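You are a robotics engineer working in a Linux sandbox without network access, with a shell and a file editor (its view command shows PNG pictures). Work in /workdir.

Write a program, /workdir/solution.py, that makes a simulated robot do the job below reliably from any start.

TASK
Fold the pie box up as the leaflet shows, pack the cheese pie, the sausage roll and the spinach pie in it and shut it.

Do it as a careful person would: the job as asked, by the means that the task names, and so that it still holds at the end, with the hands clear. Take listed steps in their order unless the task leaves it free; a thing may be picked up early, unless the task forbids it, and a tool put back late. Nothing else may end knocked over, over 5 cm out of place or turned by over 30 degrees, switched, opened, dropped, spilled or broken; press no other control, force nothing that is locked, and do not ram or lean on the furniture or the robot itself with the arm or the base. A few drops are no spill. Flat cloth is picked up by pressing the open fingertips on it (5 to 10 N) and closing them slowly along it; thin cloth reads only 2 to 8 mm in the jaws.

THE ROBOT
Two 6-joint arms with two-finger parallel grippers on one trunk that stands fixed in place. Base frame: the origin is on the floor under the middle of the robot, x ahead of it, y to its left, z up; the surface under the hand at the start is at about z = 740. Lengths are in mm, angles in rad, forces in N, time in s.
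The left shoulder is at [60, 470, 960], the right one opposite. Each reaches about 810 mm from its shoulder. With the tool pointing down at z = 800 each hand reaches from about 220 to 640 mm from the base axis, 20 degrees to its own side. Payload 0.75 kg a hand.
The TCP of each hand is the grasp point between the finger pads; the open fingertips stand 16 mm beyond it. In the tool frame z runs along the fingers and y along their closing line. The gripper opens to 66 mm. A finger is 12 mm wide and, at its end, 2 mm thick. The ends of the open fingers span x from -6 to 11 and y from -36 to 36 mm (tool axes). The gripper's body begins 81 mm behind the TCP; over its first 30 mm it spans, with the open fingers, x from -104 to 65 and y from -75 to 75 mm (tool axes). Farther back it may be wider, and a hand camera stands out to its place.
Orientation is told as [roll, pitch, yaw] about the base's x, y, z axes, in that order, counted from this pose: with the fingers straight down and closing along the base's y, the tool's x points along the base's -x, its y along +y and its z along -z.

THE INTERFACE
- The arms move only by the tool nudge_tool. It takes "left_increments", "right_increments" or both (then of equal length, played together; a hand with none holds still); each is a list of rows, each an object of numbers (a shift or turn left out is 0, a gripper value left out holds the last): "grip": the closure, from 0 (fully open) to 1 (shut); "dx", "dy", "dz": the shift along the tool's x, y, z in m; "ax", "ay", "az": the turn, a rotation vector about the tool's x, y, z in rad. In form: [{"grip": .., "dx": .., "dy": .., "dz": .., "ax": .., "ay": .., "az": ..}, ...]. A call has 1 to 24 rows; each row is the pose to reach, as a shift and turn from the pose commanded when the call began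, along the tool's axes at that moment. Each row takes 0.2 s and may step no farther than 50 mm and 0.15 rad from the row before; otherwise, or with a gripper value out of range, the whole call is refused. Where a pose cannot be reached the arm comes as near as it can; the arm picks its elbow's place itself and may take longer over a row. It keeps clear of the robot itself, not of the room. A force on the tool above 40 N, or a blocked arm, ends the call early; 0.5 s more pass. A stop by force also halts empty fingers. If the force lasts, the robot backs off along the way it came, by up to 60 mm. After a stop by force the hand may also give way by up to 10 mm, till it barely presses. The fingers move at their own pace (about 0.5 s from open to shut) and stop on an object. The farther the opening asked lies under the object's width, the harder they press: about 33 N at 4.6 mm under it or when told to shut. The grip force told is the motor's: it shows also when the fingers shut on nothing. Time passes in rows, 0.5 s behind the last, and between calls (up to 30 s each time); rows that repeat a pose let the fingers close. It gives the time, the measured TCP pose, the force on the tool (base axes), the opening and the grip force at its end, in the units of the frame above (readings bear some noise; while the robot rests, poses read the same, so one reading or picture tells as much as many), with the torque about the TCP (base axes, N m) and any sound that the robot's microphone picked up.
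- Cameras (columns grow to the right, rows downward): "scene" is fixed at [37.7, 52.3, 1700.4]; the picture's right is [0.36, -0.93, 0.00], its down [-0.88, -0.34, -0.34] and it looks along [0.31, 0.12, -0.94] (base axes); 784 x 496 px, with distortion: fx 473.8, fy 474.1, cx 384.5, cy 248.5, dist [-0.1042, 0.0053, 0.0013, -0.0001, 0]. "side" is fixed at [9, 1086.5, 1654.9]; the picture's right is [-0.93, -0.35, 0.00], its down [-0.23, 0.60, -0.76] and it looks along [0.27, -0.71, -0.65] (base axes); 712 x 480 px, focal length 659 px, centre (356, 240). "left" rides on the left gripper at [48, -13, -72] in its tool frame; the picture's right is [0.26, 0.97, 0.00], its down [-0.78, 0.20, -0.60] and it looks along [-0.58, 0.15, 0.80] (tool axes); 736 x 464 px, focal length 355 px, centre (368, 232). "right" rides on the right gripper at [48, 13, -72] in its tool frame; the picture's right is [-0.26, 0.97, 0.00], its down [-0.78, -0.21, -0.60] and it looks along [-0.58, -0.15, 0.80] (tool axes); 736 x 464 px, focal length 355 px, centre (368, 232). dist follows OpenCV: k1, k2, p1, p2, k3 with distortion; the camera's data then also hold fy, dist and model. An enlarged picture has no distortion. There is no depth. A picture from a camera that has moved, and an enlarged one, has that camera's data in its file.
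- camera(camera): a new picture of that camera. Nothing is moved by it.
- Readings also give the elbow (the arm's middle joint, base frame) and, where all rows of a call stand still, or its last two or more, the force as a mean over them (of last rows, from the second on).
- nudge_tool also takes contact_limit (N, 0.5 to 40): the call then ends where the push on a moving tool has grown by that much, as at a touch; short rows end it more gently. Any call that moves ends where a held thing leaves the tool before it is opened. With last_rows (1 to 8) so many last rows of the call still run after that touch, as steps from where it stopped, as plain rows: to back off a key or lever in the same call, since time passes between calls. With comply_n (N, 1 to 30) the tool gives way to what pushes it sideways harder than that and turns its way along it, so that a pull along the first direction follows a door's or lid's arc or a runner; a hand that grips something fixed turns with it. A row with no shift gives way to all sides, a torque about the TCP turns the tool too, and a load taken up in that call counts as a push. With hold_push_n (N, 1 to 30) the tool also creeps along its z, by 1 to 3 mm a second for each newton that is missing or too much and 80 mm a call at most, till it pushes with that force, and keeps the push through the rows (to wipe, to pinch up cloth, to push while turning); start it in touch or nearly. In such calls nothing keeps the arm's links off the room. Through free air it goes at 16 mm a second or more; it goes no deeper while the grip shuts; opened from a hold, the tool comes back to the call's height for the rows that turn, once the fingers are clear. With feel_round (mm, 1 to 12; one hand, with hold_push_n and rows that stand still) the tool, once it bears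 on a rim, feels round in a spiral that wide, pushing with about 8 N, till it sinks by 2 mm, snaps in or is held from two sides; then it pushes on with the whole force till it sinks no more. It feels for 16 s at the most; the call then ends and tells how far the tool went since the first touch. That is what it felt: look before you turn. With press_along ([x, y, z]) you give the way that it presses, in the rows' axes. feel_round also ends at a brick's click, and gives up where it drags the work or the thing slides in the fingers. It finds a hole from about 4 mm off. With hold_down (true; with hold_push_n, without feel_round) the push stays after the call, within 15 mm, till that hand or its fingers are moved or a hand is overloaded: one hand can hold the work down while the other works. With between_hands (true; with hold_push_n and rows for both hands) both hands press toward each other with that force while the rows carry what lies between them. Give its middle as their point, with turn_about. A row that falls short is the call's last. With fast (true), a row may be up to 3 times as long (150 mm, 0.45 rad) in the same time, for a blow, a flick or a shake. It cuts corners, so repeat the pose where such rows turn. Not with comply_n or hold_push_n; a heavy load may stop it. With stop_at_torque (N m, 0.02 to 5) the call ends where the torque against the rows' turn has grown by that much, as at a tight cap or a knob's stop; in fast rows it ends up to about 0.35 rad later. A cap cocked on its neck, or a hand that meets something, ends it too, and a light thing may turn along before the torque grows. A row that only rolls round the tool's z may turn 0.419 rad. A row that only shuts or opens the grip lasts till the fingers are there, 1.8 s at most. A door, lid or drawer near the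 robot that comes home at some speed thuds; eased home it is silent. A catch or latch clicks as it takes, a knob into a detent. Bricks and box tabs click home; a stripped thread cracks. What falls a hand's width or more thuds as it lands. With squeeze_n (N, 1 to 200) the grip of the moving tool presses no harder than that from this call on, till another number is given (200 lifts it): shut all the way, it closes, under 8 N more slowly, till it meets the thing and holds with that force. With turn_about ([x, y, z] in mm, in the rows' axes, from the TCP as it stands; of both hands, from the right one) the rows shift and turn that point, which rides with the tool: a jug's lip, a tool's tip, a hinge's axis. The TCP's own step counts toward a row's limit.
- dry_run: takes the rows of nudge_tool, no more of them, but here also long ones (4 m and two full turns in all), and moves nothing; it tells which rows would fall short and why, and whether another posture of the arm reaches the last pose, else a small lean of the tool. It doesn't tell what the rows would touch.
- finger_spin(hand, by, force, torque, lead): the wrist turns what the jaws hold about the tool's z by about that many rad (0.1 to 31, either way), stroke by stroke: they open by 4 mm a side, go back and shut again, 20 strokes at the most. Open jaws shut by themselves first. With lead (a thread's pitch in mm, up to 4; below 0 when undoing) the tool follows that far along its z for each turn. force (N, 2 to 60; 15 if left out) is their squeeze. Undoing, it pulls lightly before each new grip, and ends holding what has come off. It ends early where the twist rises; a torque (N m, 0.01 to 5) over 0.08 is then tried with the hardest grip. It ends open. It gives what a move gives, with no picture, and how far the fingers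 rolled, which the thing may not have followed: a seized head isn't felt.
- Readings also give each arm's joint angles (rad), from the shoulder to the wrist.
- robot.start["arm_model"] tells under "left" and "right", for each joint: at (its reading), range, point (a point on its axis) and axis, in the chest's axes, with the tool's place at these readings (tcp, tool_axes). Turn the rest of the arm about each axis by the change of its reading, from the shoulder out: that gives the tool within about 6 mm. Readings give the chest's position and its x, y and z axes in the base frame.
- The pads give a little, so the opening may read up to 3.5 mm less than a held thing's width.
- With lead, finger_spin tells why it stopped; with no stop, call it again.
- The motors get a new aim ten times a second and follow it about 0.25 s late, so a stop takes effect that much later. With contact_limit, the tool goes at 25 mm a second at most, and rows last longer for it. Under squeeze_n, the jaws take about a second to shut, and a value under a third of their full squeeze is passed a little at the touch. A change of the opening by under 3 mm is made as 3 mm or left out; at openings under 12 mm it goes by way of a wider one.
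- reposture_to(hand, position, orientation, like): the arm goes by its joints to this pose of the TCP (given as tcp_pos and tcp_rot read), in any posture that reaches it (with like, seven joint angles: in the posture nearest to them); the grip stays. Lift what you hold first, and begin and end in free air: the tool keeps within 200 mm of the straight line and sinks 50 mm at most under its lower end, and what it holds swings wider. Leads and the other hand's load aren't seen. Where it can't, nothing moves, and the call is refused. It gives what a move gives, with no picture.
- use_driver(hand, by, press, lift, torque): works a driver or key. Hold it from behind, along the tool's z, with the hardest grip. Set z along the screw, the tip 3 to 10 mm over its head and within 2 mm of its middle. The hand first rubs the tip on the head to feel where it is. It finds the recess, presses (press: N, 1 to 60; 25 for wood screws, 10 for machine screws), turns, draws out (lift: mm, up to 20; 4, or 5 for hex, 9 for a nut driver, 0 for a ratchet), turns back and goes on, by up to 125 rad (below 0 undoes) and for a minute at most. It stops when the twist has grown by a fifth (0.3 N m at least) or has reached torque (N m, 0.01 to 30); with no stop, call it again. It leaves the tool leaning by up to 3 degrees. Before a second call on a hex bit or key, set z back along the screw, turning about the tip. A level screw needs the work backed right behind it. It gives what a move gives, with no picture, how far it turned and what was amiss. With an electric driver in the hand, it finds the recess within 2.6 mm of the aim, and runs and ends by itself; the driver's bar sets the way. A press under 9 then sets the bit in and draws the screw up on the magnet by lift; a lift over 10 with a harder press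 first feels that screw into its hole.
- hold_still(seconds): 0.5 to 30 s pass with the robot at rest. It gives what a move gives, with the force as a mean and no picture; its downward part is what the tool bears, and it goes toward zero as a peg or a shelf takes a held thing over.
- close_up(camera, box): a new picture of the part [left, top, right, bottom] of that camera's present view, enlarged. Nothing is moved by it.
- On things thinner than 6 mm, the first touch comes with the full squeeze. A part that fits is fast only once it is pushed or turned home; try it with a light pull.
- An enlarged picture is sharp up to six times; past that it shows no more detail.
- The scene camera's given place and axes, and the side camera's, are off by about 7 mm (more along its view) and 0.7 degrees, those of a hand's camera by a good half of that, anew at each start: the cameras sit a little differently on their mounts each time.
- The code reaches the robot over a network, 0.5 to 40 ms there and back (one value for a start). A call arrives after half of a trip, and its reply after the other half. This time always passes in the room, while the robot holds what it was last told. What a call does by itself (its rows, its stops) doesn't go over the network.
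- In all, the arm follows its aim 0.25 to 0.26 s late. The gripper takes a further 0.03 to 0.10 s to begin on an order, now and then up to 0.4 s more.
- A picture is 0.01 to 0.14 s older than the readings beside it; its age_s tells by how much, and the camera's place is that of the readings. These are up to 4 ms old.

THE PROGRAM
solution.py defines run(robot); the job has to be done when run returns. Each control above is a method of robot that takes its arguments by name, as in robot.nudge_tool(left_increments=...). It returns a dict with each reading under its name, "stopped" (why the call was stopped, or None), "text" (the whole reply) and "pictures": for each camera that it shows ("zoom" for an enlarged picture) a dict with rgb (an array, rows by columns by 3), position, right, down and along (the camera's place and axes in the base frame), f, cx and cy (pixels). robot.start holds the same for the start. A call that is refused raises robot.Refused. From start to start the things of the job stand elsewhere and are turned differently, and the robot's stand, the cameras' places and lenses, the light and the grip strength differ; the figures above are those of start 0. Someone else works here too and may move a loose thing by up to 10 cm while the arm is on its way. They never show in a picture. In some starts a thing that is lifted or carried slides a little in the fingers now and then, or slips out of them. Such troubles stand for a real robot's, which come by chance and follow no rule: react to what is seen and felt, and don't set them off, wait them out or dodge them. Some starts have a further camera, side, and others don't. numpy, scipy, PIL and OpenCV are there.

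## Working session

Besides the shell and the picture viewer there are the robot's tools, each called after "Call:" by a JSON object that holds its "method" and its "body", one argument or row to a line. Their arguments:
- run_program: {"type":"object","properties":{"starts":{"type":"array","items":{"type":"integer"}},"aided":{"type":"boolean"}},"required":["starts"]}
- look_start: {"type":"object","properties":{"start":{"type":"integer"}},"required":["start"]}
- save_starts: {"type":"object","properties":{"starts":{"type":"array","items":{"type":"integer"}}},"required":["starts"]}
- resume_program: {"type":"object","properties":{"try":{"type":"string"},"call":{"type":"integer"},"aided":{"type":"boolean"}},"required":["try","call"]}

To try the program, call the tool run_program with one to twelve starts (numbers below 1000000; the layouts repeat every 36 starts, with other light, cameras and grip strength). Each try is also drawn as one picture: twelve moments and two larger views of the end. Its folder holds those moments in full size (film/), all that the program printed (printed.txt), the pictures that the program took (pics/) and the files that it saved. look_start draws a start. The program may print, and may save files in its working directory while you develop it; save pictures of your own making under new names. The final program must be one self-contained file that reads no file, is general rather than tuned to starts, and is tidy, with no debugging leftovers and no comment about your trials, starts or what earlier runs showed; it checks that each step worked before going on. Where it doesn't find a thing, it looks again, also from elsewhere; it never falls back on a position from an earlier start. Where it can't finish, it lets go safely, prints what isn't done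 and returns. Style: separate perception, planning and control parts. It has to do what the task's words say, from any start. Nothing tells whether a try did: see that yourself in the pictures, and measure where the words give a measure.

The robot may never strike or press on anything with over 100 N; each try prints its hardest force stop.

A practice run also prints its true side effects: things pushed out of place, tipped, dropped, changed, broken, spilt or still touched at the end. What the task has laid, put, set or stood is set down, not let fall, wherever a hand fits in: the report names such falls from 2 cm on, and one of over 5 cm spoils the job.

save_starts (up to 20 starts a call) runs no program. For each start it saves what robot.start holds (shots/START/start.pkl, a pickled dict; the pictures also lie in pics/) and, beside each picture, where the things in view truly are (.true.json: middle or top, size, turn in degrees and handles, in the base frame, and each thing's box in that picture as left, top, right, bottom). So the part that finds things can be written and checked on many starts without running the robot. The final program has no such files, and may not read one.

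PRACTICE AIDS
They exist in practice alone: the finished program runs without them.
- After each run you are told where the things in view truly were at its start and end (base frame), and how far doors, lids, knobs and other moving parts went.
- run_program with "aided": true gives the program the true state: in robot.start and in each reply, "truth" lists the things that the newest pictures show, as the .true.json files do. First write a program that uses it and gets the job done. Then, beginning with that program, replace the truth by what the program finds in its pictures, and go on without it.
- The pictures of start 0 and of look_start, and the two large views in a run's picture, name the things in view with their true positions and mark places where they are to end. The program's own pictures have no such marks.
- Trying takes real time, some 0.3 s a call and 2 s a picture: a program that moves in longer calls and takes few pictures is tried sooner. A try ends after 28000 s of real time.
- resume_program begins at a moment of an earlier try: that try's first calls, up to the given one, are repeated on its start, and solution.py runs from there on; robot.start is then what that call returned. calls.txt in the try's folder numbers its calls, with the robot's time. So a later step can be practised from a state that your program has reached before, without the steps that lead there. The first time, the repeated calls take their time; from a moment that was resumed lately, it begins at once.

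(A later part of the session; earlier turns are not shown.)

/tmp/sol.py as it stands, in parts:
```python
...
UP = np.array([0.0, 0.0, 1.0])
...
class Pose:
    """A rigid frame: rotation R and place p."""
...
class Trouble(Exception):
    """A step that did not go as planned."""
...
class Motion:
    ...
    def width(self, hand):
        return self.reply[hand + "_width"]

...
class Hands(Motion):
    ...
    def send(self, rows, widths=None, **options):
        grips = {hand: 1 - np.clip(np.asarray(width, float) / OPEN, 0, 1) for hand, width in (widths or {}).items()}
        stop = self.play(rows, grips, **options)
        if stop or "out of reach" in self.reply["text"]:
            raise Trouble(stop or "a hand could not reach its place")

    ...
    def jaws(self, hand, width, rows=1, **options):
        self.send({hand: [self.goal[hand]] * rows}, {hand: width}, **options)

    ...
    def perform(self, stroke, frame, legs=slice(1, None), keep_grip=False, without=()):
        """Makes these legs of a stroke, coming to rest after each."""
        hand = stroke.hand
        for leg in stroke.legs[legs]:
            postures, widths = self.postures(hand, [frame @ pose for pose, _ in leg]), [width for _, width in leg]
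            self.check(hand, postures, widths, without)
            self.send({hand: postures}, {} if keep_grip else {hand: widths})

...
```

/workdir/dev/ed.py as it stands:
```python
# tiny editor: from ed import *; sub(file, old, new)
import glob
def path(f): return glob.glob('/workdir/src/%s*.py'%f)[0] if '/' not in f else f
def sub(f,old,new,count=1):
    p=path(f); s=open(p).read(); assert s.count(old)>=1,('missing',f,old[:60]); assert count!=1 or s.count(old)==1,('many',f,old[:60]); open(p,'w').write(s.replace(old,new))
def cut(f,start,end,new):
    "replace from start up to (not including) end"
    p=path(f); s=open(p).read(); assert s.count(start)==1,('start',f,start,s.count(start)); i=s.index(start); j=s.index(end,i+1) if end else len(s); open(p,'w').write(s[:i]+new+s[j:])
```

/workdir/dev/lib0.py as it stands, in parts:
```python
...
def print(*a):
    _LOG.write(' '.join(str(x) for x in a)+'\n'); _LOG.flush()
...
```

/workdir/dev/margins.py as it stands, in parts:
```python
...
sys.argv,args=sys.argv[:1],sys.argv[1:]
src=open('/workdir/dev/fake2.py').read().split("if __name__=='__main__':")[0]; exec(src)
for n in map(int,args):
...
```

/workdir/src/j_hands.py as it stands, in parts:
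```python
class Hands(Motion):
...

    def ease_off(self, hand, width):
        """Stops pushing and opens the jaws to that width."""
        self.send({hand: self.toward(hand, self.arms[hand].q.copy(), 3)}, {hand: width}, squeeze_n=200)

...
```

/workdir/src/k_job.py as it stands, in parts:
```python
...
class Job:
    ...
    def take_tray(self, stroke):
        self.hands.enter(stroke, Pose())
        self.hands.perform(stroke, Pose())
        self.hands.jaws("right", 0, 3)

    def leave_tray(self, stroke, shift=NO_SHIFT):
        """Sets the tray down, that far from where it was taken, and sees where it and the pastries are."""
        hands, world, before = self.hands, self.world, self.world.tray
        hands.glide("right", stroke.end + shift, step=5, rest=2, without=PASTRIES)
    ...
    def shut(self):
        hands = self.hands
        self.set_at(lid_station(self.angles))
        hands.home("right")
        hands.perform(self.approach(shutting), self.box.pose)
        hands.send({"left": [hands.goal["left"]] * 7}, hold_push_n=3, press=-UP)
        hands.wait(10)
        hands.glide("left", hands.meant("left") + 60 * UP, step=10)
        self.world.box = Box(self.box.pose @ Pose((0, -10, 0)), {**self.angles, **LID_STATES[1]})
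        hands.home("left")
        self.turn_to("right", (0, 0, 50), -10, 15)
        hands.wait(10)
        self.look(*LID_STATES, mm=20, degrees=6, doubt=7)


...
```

```bash
cd /workdir; for f in runs/08[35]_start*/log.txt; do awk -v f=$f '/ r\[.* w[0-9] |pk w[0-9] /{ if ($0 ~ /tray\[/ || $0 ~ /pk w/) print f, $0}' $f | grep -v " l\[" | cut -c1-150 | awk '{k=$1; if(k!=p||NR-n>3) print; p=k; n=NR}' ; done | head -30; ls runs/085_start96/pics | sed -n 1,400p | awk -F_ '$1>=395 && $1<=425' | tr '\n' ' '; grep -n "^40[0-9]\|^39[6-9]\|^41[0-7]" runs/085_start96/calls.txt | cut -c1-150 | head -5
```

```text
runs/083_start24/log.txt     #384 pk w2 F[-1 -1 7] in tool [-46 230 5] z14 yaw147 tilt0 [52 -216 4] 
runs/083_start27/log.txt     #38 t79 r[220 -26 7] w2 F[3 -1 9] box(320,163,-88)  tray[404 -145 745]/82/1 
runs/083_start57/log.txt     #57 t121 r[232 -18 3] w3 F[6 -3 3] box(388,259,-92)  tray[461 -61 744]/-101/0 
runs/083_start60/log.txt     #376 pk w2 F[-2 -2 3] in tool [-46 228 3] z14 yaw148 tilt0 [31 -221 2] 
runs/085_start129/log.txt     #43 t94 r[326 -156 7] w3 F[2 -2 8] box(425,273,-82)  tray[466 -58 744]/-102/0 
runs/085_start56/log.txt     #52 t102 r[120 89 6] w0 F[-0 2 4] box(352,194,-87)  tray[332 -213 744]/-21/0 
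runs/085_start58/log.txt     #44 t93 r[116 90 3] w0 F[5 -3 2] box(353,182,-100)  tray[452 -215 744]/-174/0 
runs/085_start62/log.txt     #93 t158 r[140 82 52] w0 F[-6 7 -2] box(314,169,-79) LBE=33 tray[390 -277 744]/-101/0 
runs/085_start93/log.txt     #43 t94 r[325 -162 6] w2 F[0 0 6] box(425,273,-82)  tray[461 -57 744]/-102/0 
runs/085_start96/log.txt     #77 t133 r[126 89 -1] w0 F[1 2 14] box(299,285,-97)  tray[492 -39 744]/149/0 
397_zoom.json 397_zoom.png 398_zoom.json 398_zoom.png 399_zoom.json 399_zoom.png 402_zoom.json 402_zoom.png 403_zoom.json 403_zoom.png 422_zoom.json 422_zoom.png 423_zoom.json 423_zoom.png 424_zoom.json 424_zoom.png 396:396 673.1 s close_up
397:397 676.9 s nudge_tool
398:398 678.3 s nudge_tool
399:399 679.8 s nudge_tool
400:400 683.8 s nudge_tool
```

```bash
cd /workdir; grep "cal \|blank err" runs/085_start96/log.txt;  grep -h "pk w" runs/083_start24/log.txt | head -14 | cut -c1-120; grep -h "pk w" runs/083_start60/log.txt | head -14 | cut -c1-120
```

```text
  cal left [ 1.  -0.1  0.  -3.9 -3.9 -7.8] [-1.  -2.4 -0.7] [-3.3 -1.5 -0.3]
  cal right [-0.5  0.2 -0.1  0.5  2.  -0.9] [-0.4 -2.3  3.7] [ 2.3  0.2 -0.6]
  blank err [5.7 3.  0. ] [ 0.   0.  -0.6] leaflet [664.2 355.5 740. ] tray [488. -42. 740.] ['cheese pie', 'spinach pie', 'sausage roll']
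    #364 pk w28 F[-1 -1 2] in tool [90 66 75] z14 yaw149 tilt0 [94 7 32] 
    #365 pk w28 F[4 9 -2] in tool [91 66 146] z14 yaw149 tilt0 [93 -23 96] 
    #366 pk w28 F[4 1 -0] in tool [-346 335 256] z14 yaw149 tilt0 [557 -148 271] 
    #367 pk w28 F[4 0 2] in tool [-220 488 274] z14 yaw149 tilt0 [584 -214 275] 
    #382 pk w38 F[1 1 1] in tool [-46 226 50] z14 yaw149 tilt0 [52 -215 47] 
    #383 pk w38 F[-4 -2 6] in tool [-46 228 5] z14 yaw149 tilt0 [50 -216 5] 
    #384 pk w2 F[-1 -1 7] in tool [-46 230 5] z14 yaw147 tilt0 [52 -216 4] 
    #385 pk w2 F[3 4 -4] in tool [-46 230 6] z14 yaw148 tilt0 [23 -285 4] 
    #386 pk w39 F[2 3 -2] in tool [-45 234 7] z14 yaw148 tilt0 [23 -287 4] 
    #387 pk w39 F[-0 -0 -3] in tool [-44 237 43] z14 yaw148 tilt0 [23 -289 43] 
    #388 pk w39 F[3 2 2] in tool [-192 424 275] z14 yaw148 tilt0 [10 -539 275] 
    #390 pk w66 F[-7 -8 0] in tool [-2 13 74] z14 yaw148 tilt0 [180 -105 73] 
    #392 pk w66 F[8 8 -2] in tool [-3 12 74] z14 yaw148 tilt0 [181 -107 74] 
    #393 pk w66 F[2 1 2] in tool [-2 3 36] z14 yaw148 tilt0 [181 -108 35] 
    #356 pk w28 F[-1 -1 0] in tool [95 67 76] z14 yaw149 tilt0 [93 5 31] 
    #357 pk w28 F[4 8 -1] in tool [94 68 148] z14 yaw149 tilt0 [92 -24 97] 
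    #358 pk w28 F[4 1 2] in tool [-349 329 256] z14 yaw149 tilt0 [536 -175 269] 
    #359 pk w28 F[4 1 2] in tool [-222 484 272] z14 yaw149 tilt0 [558 -239 275] 
    #374 pk w38 F[1 0 2] in tool [-46 224 47] z14 yaw149 tilt0 [33 -219 44] 
    #375 pk w38 F[0 0 1] in tool [-46 225 6] z14 yaw149 tilt0 [33 -219 4] 
    #376 pk w2 F[-2 -2 3] in tool [-46 228 3] z14 yaw148 tilt0 [31 -221 2] 
    #377 pk w2 F[2 3 -4] in tool [-45 229 5] z14 yaw150 tilt0 [1 -285 3] 
    #378 pk w38 F[4 2 -2] in tool [-42 230 6] z14 yaw150 tilt0 [2 -286 4] 
    #379 pk w38 F[-1 -0 -3] in tool [-42 231 46] z14 yaw150 tilt0 [1 -288 45] 
    #380 pk w38 F[3 -1 2] in tool [-190 425 272] z14 yaw150 tilt0 [-32 -539 275] 
    #382 pk w66 F[-8 -8 0] in tool [-2 -7 76] z14 yaw150 tilt0 [163 -125 74] 
    #384 pk w66 F[-5 -6 0] in tool [-1 -10 77] z14 yaw150 tilt0 [165 -123 76] 
    #385 pk w66 F[0 2 1] in tool [2 -2 35] z14 yaw150 tilt0 [166 -122 33] 
```

```bash
cd /workdir; cat > /tmp/e.py <<'E'
import sys; sys.path.insert(0,'/workdir/dev')
from ed import *
sub('k_','''        self.hands.perform(stroke, Pose())
        self.hands.jaws("right", 0, 3)
''','''        self.hands.perform(stroke, Pose())
        self.hands.touch_down("right", 4)
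        self.hands.jaws("right", 0, 3)
        if self.hands.width("right") < 1:
            raise Trouble("the tray's rim is not in the jaws")
''')
sub('k_','''        hands.send({"left": [hands.goal["left"]] * 7}, hold_push_n=3, press=-UP)
''','''        hands.touch_down("left", 3)
''')
sub('j_','''    def ease_off(self''','''    def touch_down(self, hand, push):
        """Sinks till the hand bears with that force on what is just under it."""
        self.send({hand: [self.goal[hand]] * 7}, hold_push_n=push, press=-UP)

    def ease_off(self''')
E
python3 /tmp/e.py; grep "^==" runs/085_start96/log.txt | cut -c1-60 | sed -n 12,20p; ./mk from=85:96:378 stop="fold the lid"
```

```text
== roll and lock the left side  #354 t608 cpu40 box(381,147,
== pack the cheese pie  #378 t642 cpu41 box(380,155,-72) FW=
== pack the cheese pie  #421 t721 cpu49 box(333,90,-2) FW=89
== pack the sausage roll  #445 t755 cpu51 box(333,90,-2) FW=
== pack the spinach pie  #469 t787 cpu53 box(333,90,-2) FW=8
== fold the lid's left wing  #493 t821 cpu55 box(333,90,-2) 
== fold the lid's tuck  #531 t892 cpu60 box(378,157,-86) FW=
== fold the lid's right wing  #544 t908 cpu61 box(374,160,-8
== shut the lid  #572 t953 cpu65 box(374,159,-86) FW=90 BW=9
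```

Call:
{"method": "resume_program", "body": {
  "try": "085_start96",
  "call": 378,
  "aided": true
}}

```text
start 96: the program ran to its end; ended at 827 s after 128 calls; force stops 0; side effects: none; picture: runs/086_start96/film.png
truly, at the start (base frame, mm): pie box middle [361.0, 330.0, 741.0], turned -67.0 degrees; cheese pie middle [538.0, 36.0, 754.0], turned 149.0 degrees; pie box inside top [364.0, 331.0, 742.0], turned -67.0 degrees; sausage roll middle [492.0, -39.0, 755.0], turned 149.0 degrees; spinach pie middle [446.0, -114.0, 754.0], turned 149.0 degrees; pastry tray middle [492.0, -39.0, 744.0], turned 149.0 degrees; pie box right inner wall middle [436.0, 154.0, 741.0], turned to 0.0 degrees (shut 90.0, open 0.0); pie box back wall middle [444.0, 366.0, 741.0], turned to -0.0 degrees (shut 90.0, open 0.0); pie box right outer wall middle [409.0, 217.0, 741.0], turned to -0.0 degrees (shut 90.0, open 0.0); pie box right back ear middle [488.0, 260.0, 741.0], turned to 0.0 degrees (shut 90.0, open 0.0); pie box front wall middle [278.0, 294.0, 741.0], turned to 0.0 degrees (shut 90.0, open 0.0); pie box right front ear middle [324.0, 189.0, 741.0], turned to -0.0 degrees (shut 90.0, open 0.0); pie box right wall top middle [423.0, 185.0, 741.0], turned to 0.0 degrees (shut 90.0, open 0.0); pie box left outer wall middle [312.0, 443.0, 741.0], turned to -0.0 degrees (shut 90.0, open 0.0); pie box left back ear middle [397.0, 470.0, 741.0], turned to 0.0 degrees (shut 90.0, open 0.0); pie box lid middle [526.0, 401.0, 741.0], turned to -0.0 degrees (shut 90.0, open 0.0)
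truly, at the end (base frame, mm): pie box middle [381.0, 166.0, 741.0], turned -85.0 degrees; cheese pie middle [356.0, 204.0, 752.0], turned 5.0 degrees; pie box inside top [385.0, 167.0, 742.0], turned -85.0 degrees; sausage roll middle [423.0, 140.0, 753.0], turned 96.0 degrees; spinach pie middle [365.0, 126.0, 752.0], turned -71.0 degrees; dehumidifier fan middle [530.0, -490.0, 910.0], turned to -0.0 degrees (shut 0.0, open 360.0); pie box left lid wing middle [431.0, 278.0, 864.0], turned to 0.0 degrees (shut 90.0, open 0.0); dehumidifier switch middle [402.0, -670.0, 915.0], turned to -0.0 degrees (shut 0.0, open 56.0); pie box left wall top middle [373.0, 255.0, 805.0], turned to 89.2 degrees (shut 90.0, open 0.0); pie box tuck flap middle [441.0, 171.0, 949.0], turned to -0.0 degrees (shut 90.0, open 0.0); pie box left outer wall middle [373.0, 257.0, 773.0], turned to 89.6 degrees (shut 90.0, open 0.0); pie box left front ear middle [341.0, 252.0, 772.0], turned to 89.5 degrees (shut 90.0, open 0.0); pie box left inner wall middle [374.0, 252.0, 774.0], turned to 91.2 degrees (shut 90.0, open 0.0); pie box left back ear middle [406.0, 257.0, 772.0], turned to 89.5 degrees (shut 90.0, open 0.0); pie box lid middle [440.0, 171.0, 862.0], turned to 0.3 degrees (shut 90.0, open 0.0); pie box front wall middle [322.0, 161.0, 773.0], turned to 89.3 degrees (shut 90.0, open 0.0)
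truly, parts that move: pie box right inner wall turns from 90 (shut) to 0 (open) degrees: 0 at the start, 0 to 103.4 on the way, 90.8 at the end; pie box back wall turns from 90 (shut) to 0 (open) degrees: -0 at the start, -0 to 148 on the way, 89.3 at the end; pie box right outer wall turns from 90 (shut) to 0 (open) degrees: -0 at the start, -1.5 to 90.4 on the way, 89.6 at the end; pie box right back ear turns from 90 (shut) to 0 (open) degrees: 0 at the start, -8 to 159.2 on the way, 89.5 at the end; pie box front wall turns from 90 (shut) to 0 (open) degrees: 0 at the start, 0 to 142.4 on the way, 89.3 at the end; pie box right front ear turns from 90 (shut) to 0 (open) degrees: -0 at the start, -5.4 to 147.4 on the way, 89.5 at the end; pie box right wall top turns from 90 (shut) to 0 (open) degrees: 0 at the start, -0.3 to 103.2 on the way, 89.3 at the end; pie box left outer wall turns from 90 (shut) to 0 (open) degrees: -0 at the start, -0.6 to 90.4 on the way, 89.6 at the end
```

```bash
cd /workdir; grep "pk w" runs/086_start96/log.txt | sed -n 5,14p | cut -c1-120; grep "^==\|!!" runs/086_start96/log.txt | cut -c1-100; awk '/== put the tray/{p=1} p' runs/086_start96/log.txt | cut -c1-160; python3 - <<'E'
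import glob,json
for s in (93,129,108,117):
    f=sorted(glob.glob('/workdir/runs/085_start%d/pics/*.true.json'%s)); print(s,len(f))
E
```

```text
    #398 pk w38 F[0 2 1] in tool [-45 229 50] z14 yaw149 tilt0 [51 -222 47] 
    #399 pk w38 F[1 1 2] in tool [-44 228 8] z14 yaw149 tilt0 [51 -222 5] 
    #400 pk w38 F[1 -1 10] in tool [-44 229 3] z14 yaw149 tilt0 [51 -222 0] 
    #401 pk w2 F[3 2 6] in tool [-43 229 5] z14 yaw150 tilt0 [51 -221 1] 
    #402 pk w2 F[3 4 -5] in tool [-44 230 3] z15 yaw151 tilt0 [21 -289 3] 
    #403 pk w38 F[3 3 -2] in tool [-43 229 7] z14 yaw151 tilt0 [21 -290 5] 
    #404 pk w38 F[-1 -1 -3] in tool [-43 231 46] z14 yaw151 tilt0 [21 -291 45] 
    #406 pk w38 F[4 0 2] in tool [-184 423 270] z14 yaw151 tilt0 [9 -541 273] 
    #408 pk w66 F[-4 -4 1] in tool [-5 -8 75] z14 yaw151 tilt0 [169 -114 73] 
    #410 pk w66 F[-7 -6 1] in tool [-5 -9 74] z14 yaw151 tilt0 [169 -114 73] 
== pack the cheese pie  #379 t642 cpu1 box(380,155,-72) FW=89 BW=89 LFE=90 LBE=90 LO=90 LT=88 LI=92 
== pack the sausage roll  #429 t715 cpu7 box(334,91,-2) FW=89 BW=89 ch[-40 -21 12]/-90/0
== pack the spinach pie  #453 t747 cpu8 box(334,91,-2) FW=89 BW=89 ch[-40 -21 12]/-90/0 sa[30 39 13]
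== put the tray back  #477 t781 cpu11 box(334,91,-2) FW=89 BW=89 ch[-40 -21 12]/-90/0 sa[30 39 13]/0
== fold the lid's left wing  #503 t827 cpu14 box(381,166,-85) FW=89 BW=89 ch[-40 -22 12]/-90/0 sa[30
== put the tray back  #477 t781 cpu11 box(334,91,-2) FW=89 BW=89 ch[-40 -21 12]/-90/0 sa[30 39 13]/0/0 sp[38 -20 12]/13/0
  look #481 v2 ag0.97/355 0.3s d[2 -4 0] r[0 -0 -1] 
    #484 t798 l[-83 7 46] w5 F[5 3 -4] box(375,157,-75) FW=89 BW=89 
    #485 t800 l[-84 6 46] w5 F[1 1 -3] box(381,166,-85) FW=89 BW=89 
  look #487 v2 ag0.98/296 0.3s d[5 3 0] r[-0 0 -1] 
  look #492 v1 ag0.98/303 0.2s d[4 3 -0] r[-0 -0 -1] 
== fold the lid's left wing  #503 t827 cpu14 box(381,166,-85) FW=89 BW=89 ch[-40 -22 12]/-90/0 sa[30 40 13]/1/0 sp[38 -19 12]/14/0
END t827 cpu14 box(381,166,-85) FW=89 BW=89 ch[-40 -22 12]/-90/0 sa[30 40 13]/1/0 sp[38 -19 12]/14/0
93 0
129 0
108 0
117 0
```

```bash
cd /workdir; ./mk
```

```text
(no output)
```

Call:
{"method": "run_program", "body": {
  "starts": [73,110,111,76,77,78,79,116,82,83,84,121],
  "aided": true
}}

```text
start 73: the program ran to its end; ended at 881 s after 506 calls; force stops 0; side effects: none; picture: runs/087_start73/film.png
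truly, at the start (base frame, mm): pie box middle [371.0, 172.0, 741.0], turned -96.0 degrees; cheese pie middle [526.0, -306.0, 754.0], turned 54.0 degrees; pie box inside top [375.0, 171.0, 742.0], turned -96.0 degrees; sausage roll middle [454.0, -255.0, 755.0], turned 54.0 degrees; spinach pie middle [383.0, -203.0, 754.0], turned 54.0 degrees; pie box front wall middle [281.0, 180.0, 741.0], turned to 0.0 degrees (shut 90.0, open 0.0); pie box right front ear middle [271.0, 66.0, 741.0], turned to -0.0 degrees (shut 90.0, open 0.0); pie box right outer wall middle [359.0, 49.0, 741.0], turned to -0.0 degrees (shut 90.0, open 0.0); pastry tray middle [454.0, -255.0, 744.0], turned 54.0 degrees; pie box right wall top middle [356.0, 15.0, 741.0], turned to 0.0 degrees (shut 90.0, open 0.0); pie box back wall middle [461.0, 163.0, 741.0], turned to -0.0 degrees (shut 90.0, open 0.0); pie box right back ear middle [448.0, 49.0, 741.0], turned to 0.0 degrees (shut 90.0, open 0.0); pie box right inner wall middle [352.0, -19.0, 741.0], turned to 0.0 degrees (shut 90.0, open 0.0); pie box left front ear middle [294.0, 294.0, 741.0], turned to -0.0 degrees (shut 90.0, open 0.0); pie box left outer wall middle [383.0, 294.0, 741.0], turned to -0.0 degrees (shut 90.0, open 0.0); pie box left back ear middle [471.0, 277.0, 741.0], turned to 0.0 degrees (shut 90.0, open 0.0)
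truly, at the end (base frame, mm): pie box middle [364.0, 150.0, 741.0], turned -86.0 degrees; cheese pie middle [347.0, 187.0, 752.0], turned -176.0 degrees; pie box inside top [368.0, 150.0, 742.0], turned -86.0 degrees; sausage roll middle [403.0, 127.0, 753.0], turned -86.0 degrees; spinach pie middle [352.0, 112.0, 752.0], turned -149.0 degrees; pie box left wall top middle [357.0, 238.0, 805.0], turned to 88.8 degrees (shut 90.0, open 0.0); pie box left outer wall middle [357.0, 241.0, 773.0], turned to 89.6 degrees (shut 90.0, open 0.0); pie box left lid wing middle [357.0, 231.0, 779.0], turned to 92.5 degrees (shut 90.0, open 0.0); dehumidifier fan middle [530.0, -690.0, 910.0], turned to -0.0 degrees (shut 0.0, open 360.0); pie box left inner wall middle [357.0, 236.0, 774.0], turned to 90.5 degrees (shut 90.0, open 0.0); pie box left front ear middle [325.0, 236.0, 772.0], turned to 89.5 degrees (shut 90.0, open 0.0); pie box left back ear middle [389.0, 241.0, 771.0], turned to 89.5 degrees (shut 90.0, open 0.0); pastry tray middle [454.0, -255.0, 744.0], turned 54.0 degrees; pie box lid middle [364.0, 150.0, 804.0], turned to 90.6 degrees (shut 90.0, open 0.0); pie box tuck flap middle [307.0, 146.0, 773.0], turned to 89.0 degrees (shut 90.0, open 0.0); pie box front wall middle [305.0, 145.0, 773.0], turned to 89.4 degrees (shut 90.0, open 0.0)
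truly, parts that move: pie box front wall turns from 90 (shut) to 0 (open) degrees: 0 at the start, 0 to 143.8 on the way, 89.4 at the end; pie box right front ear turns from 90 (shut) to 0 (open) degrees: -0 at the start, -6.5 to 148.9 on the way, 89.5 at the end; pie box right outer wall turns from 90 (shut) to 0 (open) degrees: -0 at the start, -2.6 to 90.4 on the way, 89.6 at the end; pie box right wall top turns from 90 (shut) to 0 (open) degrees: 0 at the start, 0 to 103.4 on the way, 88.2 at the end; pie box back wall turns from 90 (shut) to 0 (open) degrees: -0 at the start, -0 to 148.2 on the way, 90.8 at the end; pie box right back ear turns from 90 (shut) to 0 (open) degrees: 0 at the start, -21.7 to 156.2 on the way, 89.5 at the end; pie box right inner wall turns from 90 (shut) to 0 (open) degrees: 0 at the start, 0 to 105.8 on the way, 91.2 at the end; pie box left front ear turns from 90 (shut) to 0 (open) degrees: -0 at the start, -27.2 to 153.2 on the way, 89.5 at the end
The box is folded, packed and shut.

start 110: the program ran to its end; ended at 898 s after 537 calls; force stops 0; side effects: none; picture: runs/087_start110/film.png
truly, at the start (base frame, mm): pie box middle [310.0, 160.0, 741.0], turned -111.0 degrees; cheese pie middle [374.0, -105.0, 754.0], turned -175.0 degrees; pie box inside top [314.0, 159.0, 742.0], turned -111.0 degrees; sausage roll middle [382.0, -193.0, 755.0], turned -175.0 degrees; spinach pie middle [390.0, -280.0, 754.0], turned -175.0 degrees; pastry tray middle [382.0, -193.0, 744.0], turned -175.0 degrees; pie box right outer wall middle [267.0, 45.0, 741.0], turned to -0.0 degrees (shut 90.0, open 0.0); pie box right wall top middle [255.0, 13.0, 741.0], turned to 0.0 degrees (shut 90.0, open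 0.0); pie box right front ear middle [186.0, 84.0, 741.0], turned to -0.0 degrees (shut 90.0, open 0.0); pie box right back ear middle [353.0, 22.0, 741.0], turned to 0.0 degrees (shut 90.0, open 0.0); pie box right inner wall middle [243.0, -19.0, 741.0], turned to 0.0 degrees (shut 90.0, open 0.0); pie box front wall middle [225.0, 192.0, 741.0], turned to 0.0 degrees (shut 90.0, open 0.0); pie box back wall middle [395.0, 129.0, 741.0], turned to -0.0 degrees (shut 90.0, open 0.0); pie box right lid wing middle [442.0, -3.0, 741.0], turned to 0.0 degrees (shut 90.0, open 0.0); pie box lid middle [478.0, 97.0, 741.0], turned to -0.0 degrees (shut 90.0, open 0.0); pie box left outer wall middle [353.0, 276.0, 741.0], turned to -0.0 degrees (shut 90.0, open 0.0)
truly, at the end (base frame, mm): pie box middle [379.0, 151.0, 741.0], turned -86.0 degrees; cheese pie middle [361.0, 189.0, 752.0], turned 2.0 degrees; pie box inside top [383.0, 152.0, 742.0], turned -86.0 degrees; sausage roll middle [420.0, 128.0, 753.0], turned 92.0 degrees; spinach pie middle [364.0, 113.0, 752.0], turned -21.0 degrees; dehumidifier fan middle [480.0, -640.0, 910.0], turned to -0.0 degrees (shut 0.0, open 360.0); pie box left wall top middle [373.0, 240.0, 805.0], turned to 89.8 degrees (shut 90.0, open 0.0); pie box left outer wall middle [373.0, 242.0, 773.0], turned to 89.6 degrees (shut 90.0, open 0.0); pie box left front ear middle [340.0, 237.0, 772.0], turned to 89.5 degrees (shut 90.0, open 0.0); pie box left lid wing middle [373.0, 233.0, 779.0], turned to 92.1 degrees (shut 90.0, open 0.0); pie box left inner wall middle [373.0, 237.0, 774.0], turned to 89.5 degrees (shut 90.0, open 0.0); pie box left back ear middle [405.0, 242.0, 771.0], turned to 89.5 degrees (shut 90.0, open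 0.0); pie box lid middle [380.0, 151.0, 803.0], turned to 91.5 degrees (shut 90.0, open 0.0); pastry tray middle [382.0, -193.0, 744.0], turned -175.0 degrees; dehumidifier switch middle [351.0, -820.0, 915.0], turned to -0.0 degrees (shut 0.0, open 56.0); pie box front wall middle [321.0, 147.0, 773.0], turned to 89.4 degrees (shut 90.0, open 0.0)
truly, parts that move: pie box right outer wall turns from 90 (shut) to 0 (open) degrees: -0 at the start, -0.3 to 90.4 on the way, 89.6 at the end; pie box right wall top turns from 90 (shut) to 0 (open) degrees: 0 at the start, -0.2 to 103.6 on the way, 88.2 at the end; pie box right front ear turns from 90 (shut) to 0 (open) degrees: -0 at the start, -6.4 to 150.7 on the way, 89.5 at the end; pie box right back ear turns from 90 (shut) to 0 (open) degrees: 0 at the start, -21.5 to 160.9 on the way, 89.5 at the end; pie box right inner wall turns from 90 (shut) to 0 (open) degrees: 0 at the start, 0 to 107.1 on the way, 91.2 at the end; pie box front wall turns from 90 (shut) to 0 (open) degrees: 0 at the start, 0 to 143.3 on the way, 89.4 at the end; pie box back wall turns from 90 (shut) to 0 (open) degrees: -0 at the start, -0 to 148.2 on the way, 90.6 at the end; pie box right lid wing turns from 90 (shut) to 0 (open) degrees: 0 at the start, 0 to 151.2 on the way, 89.4 at the end
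The box is folded, packed and shut.

start 111: the program ran to its end; ended at 965 s after 574 calls; force stops 0; side effects: none; picture: runs/087_start111/film.png
truly, at the start (base frame, mm): pie box middle [343.0, 175.0, 741.0], turned -70.0 degrees; cheese pie middle [356.0, -75.0, 756.0], turned -163.0 degrees; pie box inside top [347.0, 177.0, 742.0], turned -70.0 degrees; sausage roll middle [381.0, -159.0, 756.0], turned -163.0 degrees; spinach pie middle [406.0, -243.0, 754.0], turned -163.0 degrees; pastry tray middle [381.0, -159.0, 745.0], turned -163.0 degrees; pie box right inner wall middle [409.0, -4.0, 741.0], turned to -0.0 degrees (shut 90.0, open 0.0); pie box front wall middle [259.0, 145.0, 741.0], turned to 0.1 degrees (shut 90.0, open 0.0); pie box right outer wall middle [385.0, 60.0, 741.0], turned to 0.0 degrees (shut 90.0, open 0.0); pie box right front ear middle [299.0, 38.0, 741.0], turned to -0.0 degrees (shut 90.0, open 0.0); pie box right wall top middle [397.0, 28.0, 741.0], turned to -0.0 degrees (shut 90.0, open 0.0); pie box back wall middle [429.0, 206.0, 741.0], turned to -0.1 degrees (shut 90.0, open 0.0); pie box right back ear middle [466.0, 98.0, 741.0], turned to -0.0 degrees (shut 90.0, open 0.0); pie box left front ear middle [221.0, 253.0, 741.0], turned to -0.0 degrees (shut 90.0, open 0.0); pie box left outer wall middle [301.0, 291.0, 741.0], turned to -0.0 degrees (shut 90.0, open 0.0); pie box left back ear middle [388.0, 313.0, 741.0], turned to -0.0 degrees (shut 90.0, open 0.0)
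truly, at the end (base frame, mm): pie box middle [370.0, 154.0, 741.0], turned -85.0 degrees; cheese pie middle [350.0, 192.0, 752.0], turned 4.0 degrees; pie box inside top [374.0, 154.0, 742.0], turned -85.0 degrees; sausage roll middle [407.0, 132.0, 753.0], turned 95.0 degrees; spinach pie middle [358.0, 117.0, 752.0], turned -5.0 degrees; dehumidifier fan middle [530.0, -590.0, 910.0], turned to -0.0 degrees (shut 0.0, open 360.0); pie box left wall top middle [362.0, 242.0, 805.0], turned to 88.2 degrees (shut 90.0, open 0.0); pie box left outer wall middle [362.0, 244.0, 773.0], turned to 89.6 degrees (shut 90.0, open 0.0); pie box left lid wing middle [362.0, 236.0, 779.0], turned to 91.1 degrees (shut 90.0, open 0.0); pie box left inner wall middle [362.0, 239.0, 774.0], turned to 91.1 degrees (shut 90.0, open 0.0); pie box left front ear middle [329.0, 239.0, 772.0], turned to 89.5 degrees (shut 90.0, open 0.0); pie box left back ear middle [394.0, 245.0, 771.0], turned to 89.5 degrees (shut 90.0, open 0.0); dehumidifier switch middle [401.0, -770.0, 915.0], turned to -0.0 degrees (shut 0.0, open 56.0); pie box lid middle [371.0, 154.0, 803.0], turned to 91.5 degrees (shut 90.0, open 0.0); pie box front wall middle [312.0, 148.0, 773.0], turned to 89.4 degrees (shut 90.0, open 0.0); pie box tuck flap middle [314.0, 149.0, 772.0], turned to 88.1 degrees (shut 90.0, open 0.0)
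truly, parts that move: pie box right inner wall turns from 90 (shut) to 0 (open) degrees: -0 at the start, -0.1 to 107 on the way, 89.7 at the end; pie box front wall turns from 90 (shut) to 0 (open) degrees: 0.1 at the start, -0 to 143.5 on the way, 89.4 at the end; pie box right outer wall turns from 90 (shut) to 0 (open) degrees: 0 at the start, -3.6 to 90.4 on the way, 89.6 at the end; pie box right front ear turns from 90 (shut) to 0 (open) degrees: -0 at the start, -6.4 to 153.4 on the way, 89.5 at the end; pie box right wall top turns from 90 (shut) to 0 (open) degrees: -0 at the start, -0.3 to 103.8 on the way, 89.6 at the end; pie box back wall turns from 90 (shut) to 0 (open) degrees: -0.1 at the start, -0.1 to 148 on the way, 90.6 at the end; pie box right back ear turns from 90 (shut) to 0 (open) degrees: -0 at the start, -20.9 to 157.2 on the way, 89.5 at the end; pie box left front ear turns from 90 (shut) to 0 (open) degrees: -0 at the start, -27.6 to 155.1 on the way, 89.5 at the end
The box is folded, packed and shut.

start 76: the program ran to its end; ended at 900 s after 530 calls; force stops 0; side effects: none; picture: runs/087_start76/film.png
truly, at the start (base frame, mm): pie box middle [361.0, 217.0, 741.0], turned -76.0 degrees; cheese pie middle [321.0, -169.0, 754.0], turned -85.0 degrees; pie box inside top [365.0, 218.0, 742.0], turned -76.0 degrees; sausage roll middle [408.0, -161.0, 755.0], turned -85.0 degrees; spinach pie middle [496.0, -154.0, 754.0], turned -85.0 degrees; pastry tray middle [408.0, -161.0, 744.0], turned -85.0 degrees; pie box right front ear middle [302.0, 85.0, 741.0], turned to -0.0 degrees (shut 90.0, open 0.0); pie box right outer wall middle [390.0, 98.0, 741.0], turned to -0.0 degrees (shut 90.0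, open 0.0); pie box front wall middle [274.0, 196.0, 741.0], turned to 0.0 degrees (shut 90.0, open 0.0); pie box right wall top middle [398.0, 64.0, 741.0], turned to 0.0 degrees (shut 90.0, open 0.0); pie box right inner wall middle [406.0, 32.0, 741.0], turned to 0.0 degrees (shut 90.0, open 0.0); pie box right back ear middle [475.0, 127.0, 741.0], turned to 0.0 degrees (shut 90.0, open 0.0); pie box back wall middle [449.0, 239.0, 741.0], turned to -0.0 degrees (shut 90.0, open 0.0); pie box left front ear middle [248.0, 308.0, 741.0], turned to -0.0 degrees (shut 90.0, open 0.0); pie box left outer wall middle [332.0, 337.0, 741.0], turned to -0.0 degrees (shut 90.0, open 0.0); pie box left back ear middle [421.0, 349.0, 741.0], turned to 0.0 degrees (shut 90.0, open 0.0)
truly, at the end (base frame, mm): pie box middle [363.0, 152.0, 741.0], turned -85.0 degrees; cheese pie middle [345.0, 186.0, 752.0], turned 4.0 degrees; pie box inside top [367.0, 152.0, 742.0], turned -85.0 degrees; sausage roll middle [405.0, 126.0, 753.0], turned 95.0 degrees; spinach pie middle [349.0, 111.0, 752.0], turned 55.0 degrees; dehumidifier fan middle [530.0, -640.0, 910.0], turned to -0.0 degrees (shut 0.0, open 360.0); pie box left wall top middle [355.0, 240.0, 805.0], turned to 88.6 degrees (shut 90.0, open 0.0); pie box left outer wall middle [355.0, 242.0, 773.0], turned to 89.6 degrees (shut 90.0, open 0.0); pie box left lid wing middle [355.0, 233.0, 781.0], turned to 90.8 degrees (shut 90.0, open 0.0); pie box left inner wall middle [356.0, 237.0, 774.0], turned to 90.8 degrees (shut 90.0, open 0.0); pie box left front ear middle [323.0, 237.0, 772.0], turned to 89.5 degrees (shut 90.0, open 0.0); pie box left back ear middle [387.0, 243.0, 771.0], turned to 89.5 degrees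 (shut 90.0, open 0.0); pie box lid middle [363.0, 152.0, 805.0], turned to 89.5 degrees (shut 90.0, open 0.0); pie box tuck flap middle [307.0, 147.0, 776.0], turned to 90.1 degrees (shut 90.0, open 0.0); pie box front wall middle [304.0, 146.0, 773.0], turned to 89.4 degrees (shut 90.0, open 0.0); pie box back wall middle [421.0, 157.0, 773.0], turned to 90.6 degrees (shut 90.0, open 0.0)
truly, parts that move: pie box right front ear turns from 90 (shut) to 0 (open) degrees: -0 at the start, -6.4 to 147.1 on the way, 89.5 at the end; pie box right outer wall turns from 90 (shut) to 0 (open) degrees: -0 at the start, -2.4 to 90.4 on the way, 89.6 at the end; pie box front wall turns from 90 (shut) to 0 (open) degrees: 0 at the start, 0 to 143.6 on the way, 89.4 at the end; pie box right wall top turns from 90 (shut) to 0 (open) degrees: 0 at the start, -0.2 to 102 on the way, 88.8 at the end; pie box right inner wall turns from 90 (shut) to 0 (open) degrees: 0 at the start, 0 to 104.9 on the way, 90.5 at the end; pie box right back ear turns from 90 (shut) to 0 (open) degrees: 0 at the start, -20.5 to 160.4 on the way, 89.5 at the end; pie box back wall turns from 90 (shut) to 0 (open) degrees: -0 at the start, -0 to 147.8 on the way, 90.6 at the end; pie box left front ear turns from 90 (shut) to 0 (open) degrees: -0 at the start, -26.9 to 154 on the way, 89.5 at the end
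The box is folded, packed and shut.

start 77: the program ran to its end; ended at 901 s after 528 calls; force stops 0; side effects: none; picture: runs/087_start77/film.png
truly, at the start (base frame, mm): pie box middle [319.0, 163.0, 741.0], turned -57.0 degrees; cheese pie middle [290.0, -148.0, 754.0], turned -124.0 degrees; pie box inside top [322.0, 165.0, 742.0], turned -57.0 degrees; sausage roll middle [363.0, -197.0, 755.0], turned -124.0 degrees; spinach pie middle [436.0, -247.0, 754.0], turned -124.0 degrees; pie box back wall middle [395.0, 212.0, 741.0], turned to -0.0 degrees (shut 90.0, open 0.0); pie box right back ear middle [456.0, 115.0, 741.0], turned to 0.0 degrees (shut 90.0, open 0.0); pie box right outer wall middle [386.0, 60.0, 741.0], turned to -0.0 degrees (shut 90.0, open 0.0); pie box lid middle [470.0, 261.0, 741.0], turned to -0.0 degrees (shut 90.0, open 0.0); pie box right wall top middle [405.0, 31.0, 741.0], turned to 0.0 degrees (shut 90.0, open 0.0); pie box right lid wing middle [529.0, 172.0, 741.0], turned to 0.0 degrees (shut 90.0, open 0.0); pie box left back ear middle [331.0, 307.0, 741.0], turned to 0.0 degrees (shut 90.0, open 0.0); pie box front wall middle [243.0, 114.0, 741.0], turned to 0.0 degrees (shut 90.0, open 0.0); pie box left outer wall middle [252.0, 266.0, 741.0], turned to -0.0 degrees (shut 90.0, open 0.0); pie box right front ear middle [307.0, 19.0, 741.0], turned to -0.0 degrees (shut 90.0, open 0.0); pie box right inner wall middle [423.0, 3.0, 741.0], turned to 0.0 degrees (shut 90.0, open 0.0)
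truly, at the end (base frame, mm): pie box middle [374.0, 152.0, 741.0], turned -85.0 degrees; cheese pie middle [361.0, 191.0, 752.0], turned 3.0 degrees; pie box inside top [378.0, 152.0, 742.0], turned -85.0 degrees; sausage roll middle [416.0, 129.0, 753.0], turned 95.0 degrees; spinach pie middle [366.0, 115.0, 752.0], turned 33.0 degrees; dehumidifier fan middle [480.0, -640.0, 910.0], turned to -0.0 degrees (shut 0.0, open 360.0); pie box left wall top middle [366.0, 240.0, 805.0], turned to 89.2 degrees (shut 90.0, open 0.0); pie box left outer wall middle [366.0, 242.0, 773.0], turned to 89.6 degrees (shut 90.0, open 0.0); pie box left lid wing middle [367.0, 232.0, 779.0], turned to 93.4 degrees (shut 90.0, open 0.0); pie box left front ear middle [333.0, 237.0, 772.0], turned to 89.5 degrees (shut 90.0, open 0.0); pie box left inner wall middle [366.0, 237.0, 774.0], turned to 90.2 degrees (shut 90.0, open 0.0); pie box left back ear middle [398.0, 243.0, 771.0], turned to 89.5 degrees (shut 90.0, open 0.0); pie box lid middle [375.0, 152.0, 803.0], turned to 91.3 degrees (shut 90.0, open 0.0); pastry tray middle [363.0, -197.0, 744.0], turned -124.0 degrees; pie box front wall middle [316.0, 146.0, 773.0], turned to 89.4 degrees (shut 90.0, open 0.0); pie box tuck flap middle [318.0, 146.0, 772.0], turned to 88.2 degrees (shut 90.0, open 0.0)
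truly, parts that move: pie box back wall turns from 90 (shut) to 0 (open) degrees: -0 at the start, -0 to 148.3 on the way, 90.7 at the end; pie box right back ear turns from 90 (shut) to 0 (open) degrees: 0 at the start, -21.5 to 156.1 on the way, 89.5 at the end; pie box right outer wall turns from 90 (shut) to 0 (open) degrees: -0 at the start, -3.1 to 90.4 on the way, 89.6 at the end; pie box lid turns from 90 (shut) to 0 (open) degrees: -0 at the start, -3.4 to 91.4 on the way, 91.3 at the end; pie box right wall top turns from 90 (shut) to 0 (open) degrees: 0 at the start, -0.4 to 103.5 on the way, 90.3 at the end; pie box right lid wing turns from 90 (shut) to 0 (open) degrees: 0 at the start, -0.9 to 153.6 on the way, 89.2 at the end; pie box left back ear turns from 90 (shut) to 0 (open) degrees: 0 at the start, -27.2 to 155.9 on the way, 89.5 at the end; pie box front wall turns from 90 (shut) to 0 (open) degrees: 0 at the start, 0 to 144.8 on the way, 89.4 at the end
The box is folded, packed and shut.

start 78: the program ran to its end; ended at 939 s after 543 calls; force stops 0; side effects: none; picture: runs/087_start78/film.png
truly, at the start (base frame, mm): pie box middle [361.0, 111.0, 741.0], turned -65.0 degrees; cheese pie middle [539.0, -210.0, 754.0], turned 106.0 degrees; pie box inside top [365.0, 113.0, 742.0], turned -65.0 degrees; sausage roll middle [455.0, -234.0, 755.0], turned 106.0 degrees; spinach pie middle [370.0, -259.0, 754.0], turned 106.0 degrees; pie box front wall middle [279.0, 73.0, 741.0], turned to 0.0 degrees (shut 90.0, open 0.0); pie box right outer wall middle [413.0, 0.0, 741.0], turned to -0.0 degrees (shut 90.0, open 0.0); pie box right front ear middle [329.0, -30.0, 741.0], turned to -0.0 degrees (shut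 90.0, open 0.0); pie box back wall middle [443.0, 150.0, 741.0], turned to -0.0 degrees (shut 90.0, open 0.0); pie box right wall top middle [428.0, -31.0, 741.0], turned to 0.0 degrees (shut 90.0, open 0.0); pie box right back ear middle [490.0, 45.0, 741.0], turned to 0.0 degrees (shut 90.0, open 0.0); pie box left front ear middle [232.0, 177.0, 741.0], turned to -0.0 degrees (shut 90.0, open 0.0); pie box left outer wall middle [309.0, 222.0, 741.0], turned to -0.0 degrees (shut 90.0, open 0.0); pie box right inner wall middle [442.0, -62.0, 741.0], turned to 0.0 degrees (shut 90.0, open 0.0); pie box left back ear middle [393.0, 252.0, 741.0], turned to 0.0 degrees (shut 90.0, open 0.0); pie box left wall top middle [294.0, 253.0, 741.0], turned to 0.0 degrees (shut 90.0, open 0.0)
truly, at the end (base frame, mm): pie box middle [375.0, 152.0, 741.0], turned -85.0 degrees; cheese pie middle [355.0, 186.0, 752.0], turned -175.0 degrees; pie box inside top [379.0, 152.0, 742.0], turned -85.0 degrees; sausage roll middle [417.0, 125.0, 753.0], turned -85.0 degrees; spinach pie middle [364.0, 112.0, 752.0], turned -95.0 degrees; pie box left wall top middle [367.0, 240.0, 805.0], turned to 87.9 degrees (shut 90.0, open 0.0); pie box left outer wall middle [367.0, 243.0, 773.0], turned to 89.6 degrees (shut 90.0, open 0.0); pie box left lid wing middle [367.0, 234.0, 779.0], turned to 90.1 degrees (shut 90.0, open 0.0); pie box left front ear middle [334.0, 237.0, 772.0], turned to 89.5 degrees (shut 90.0, open 0.0); pie box left inner wall middle [367.0, 238.0, 774.0], turned to 91.4 degrees (shut 90.0, open 0.0); dehumidifier fan middle [530.0, -690.0, 910.0], turned to -0.0 degrees (shut 0.0, open 360.0); pie box left back ear middle [399.0, 243.0, 771.0], turned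 to 89.5 degrees (shut 90.0, open 0.0); pie box lid middle [375.0, 152.0, 803.0], turned to 91.3 degrees (shut 90.0, open 0.0); pastry tray middle [455.0, -234.0, 744.0], turned 106.0 degrees; pie box front wall middle [316.0, 147.0, 773.0], turned to 89.4 degrees (shut 90.0, open 0.0); pie box tuck flap middle [319.0, 147.0, 772.0], turned to 88.3 degrees (shut 90.0, open 0.0)
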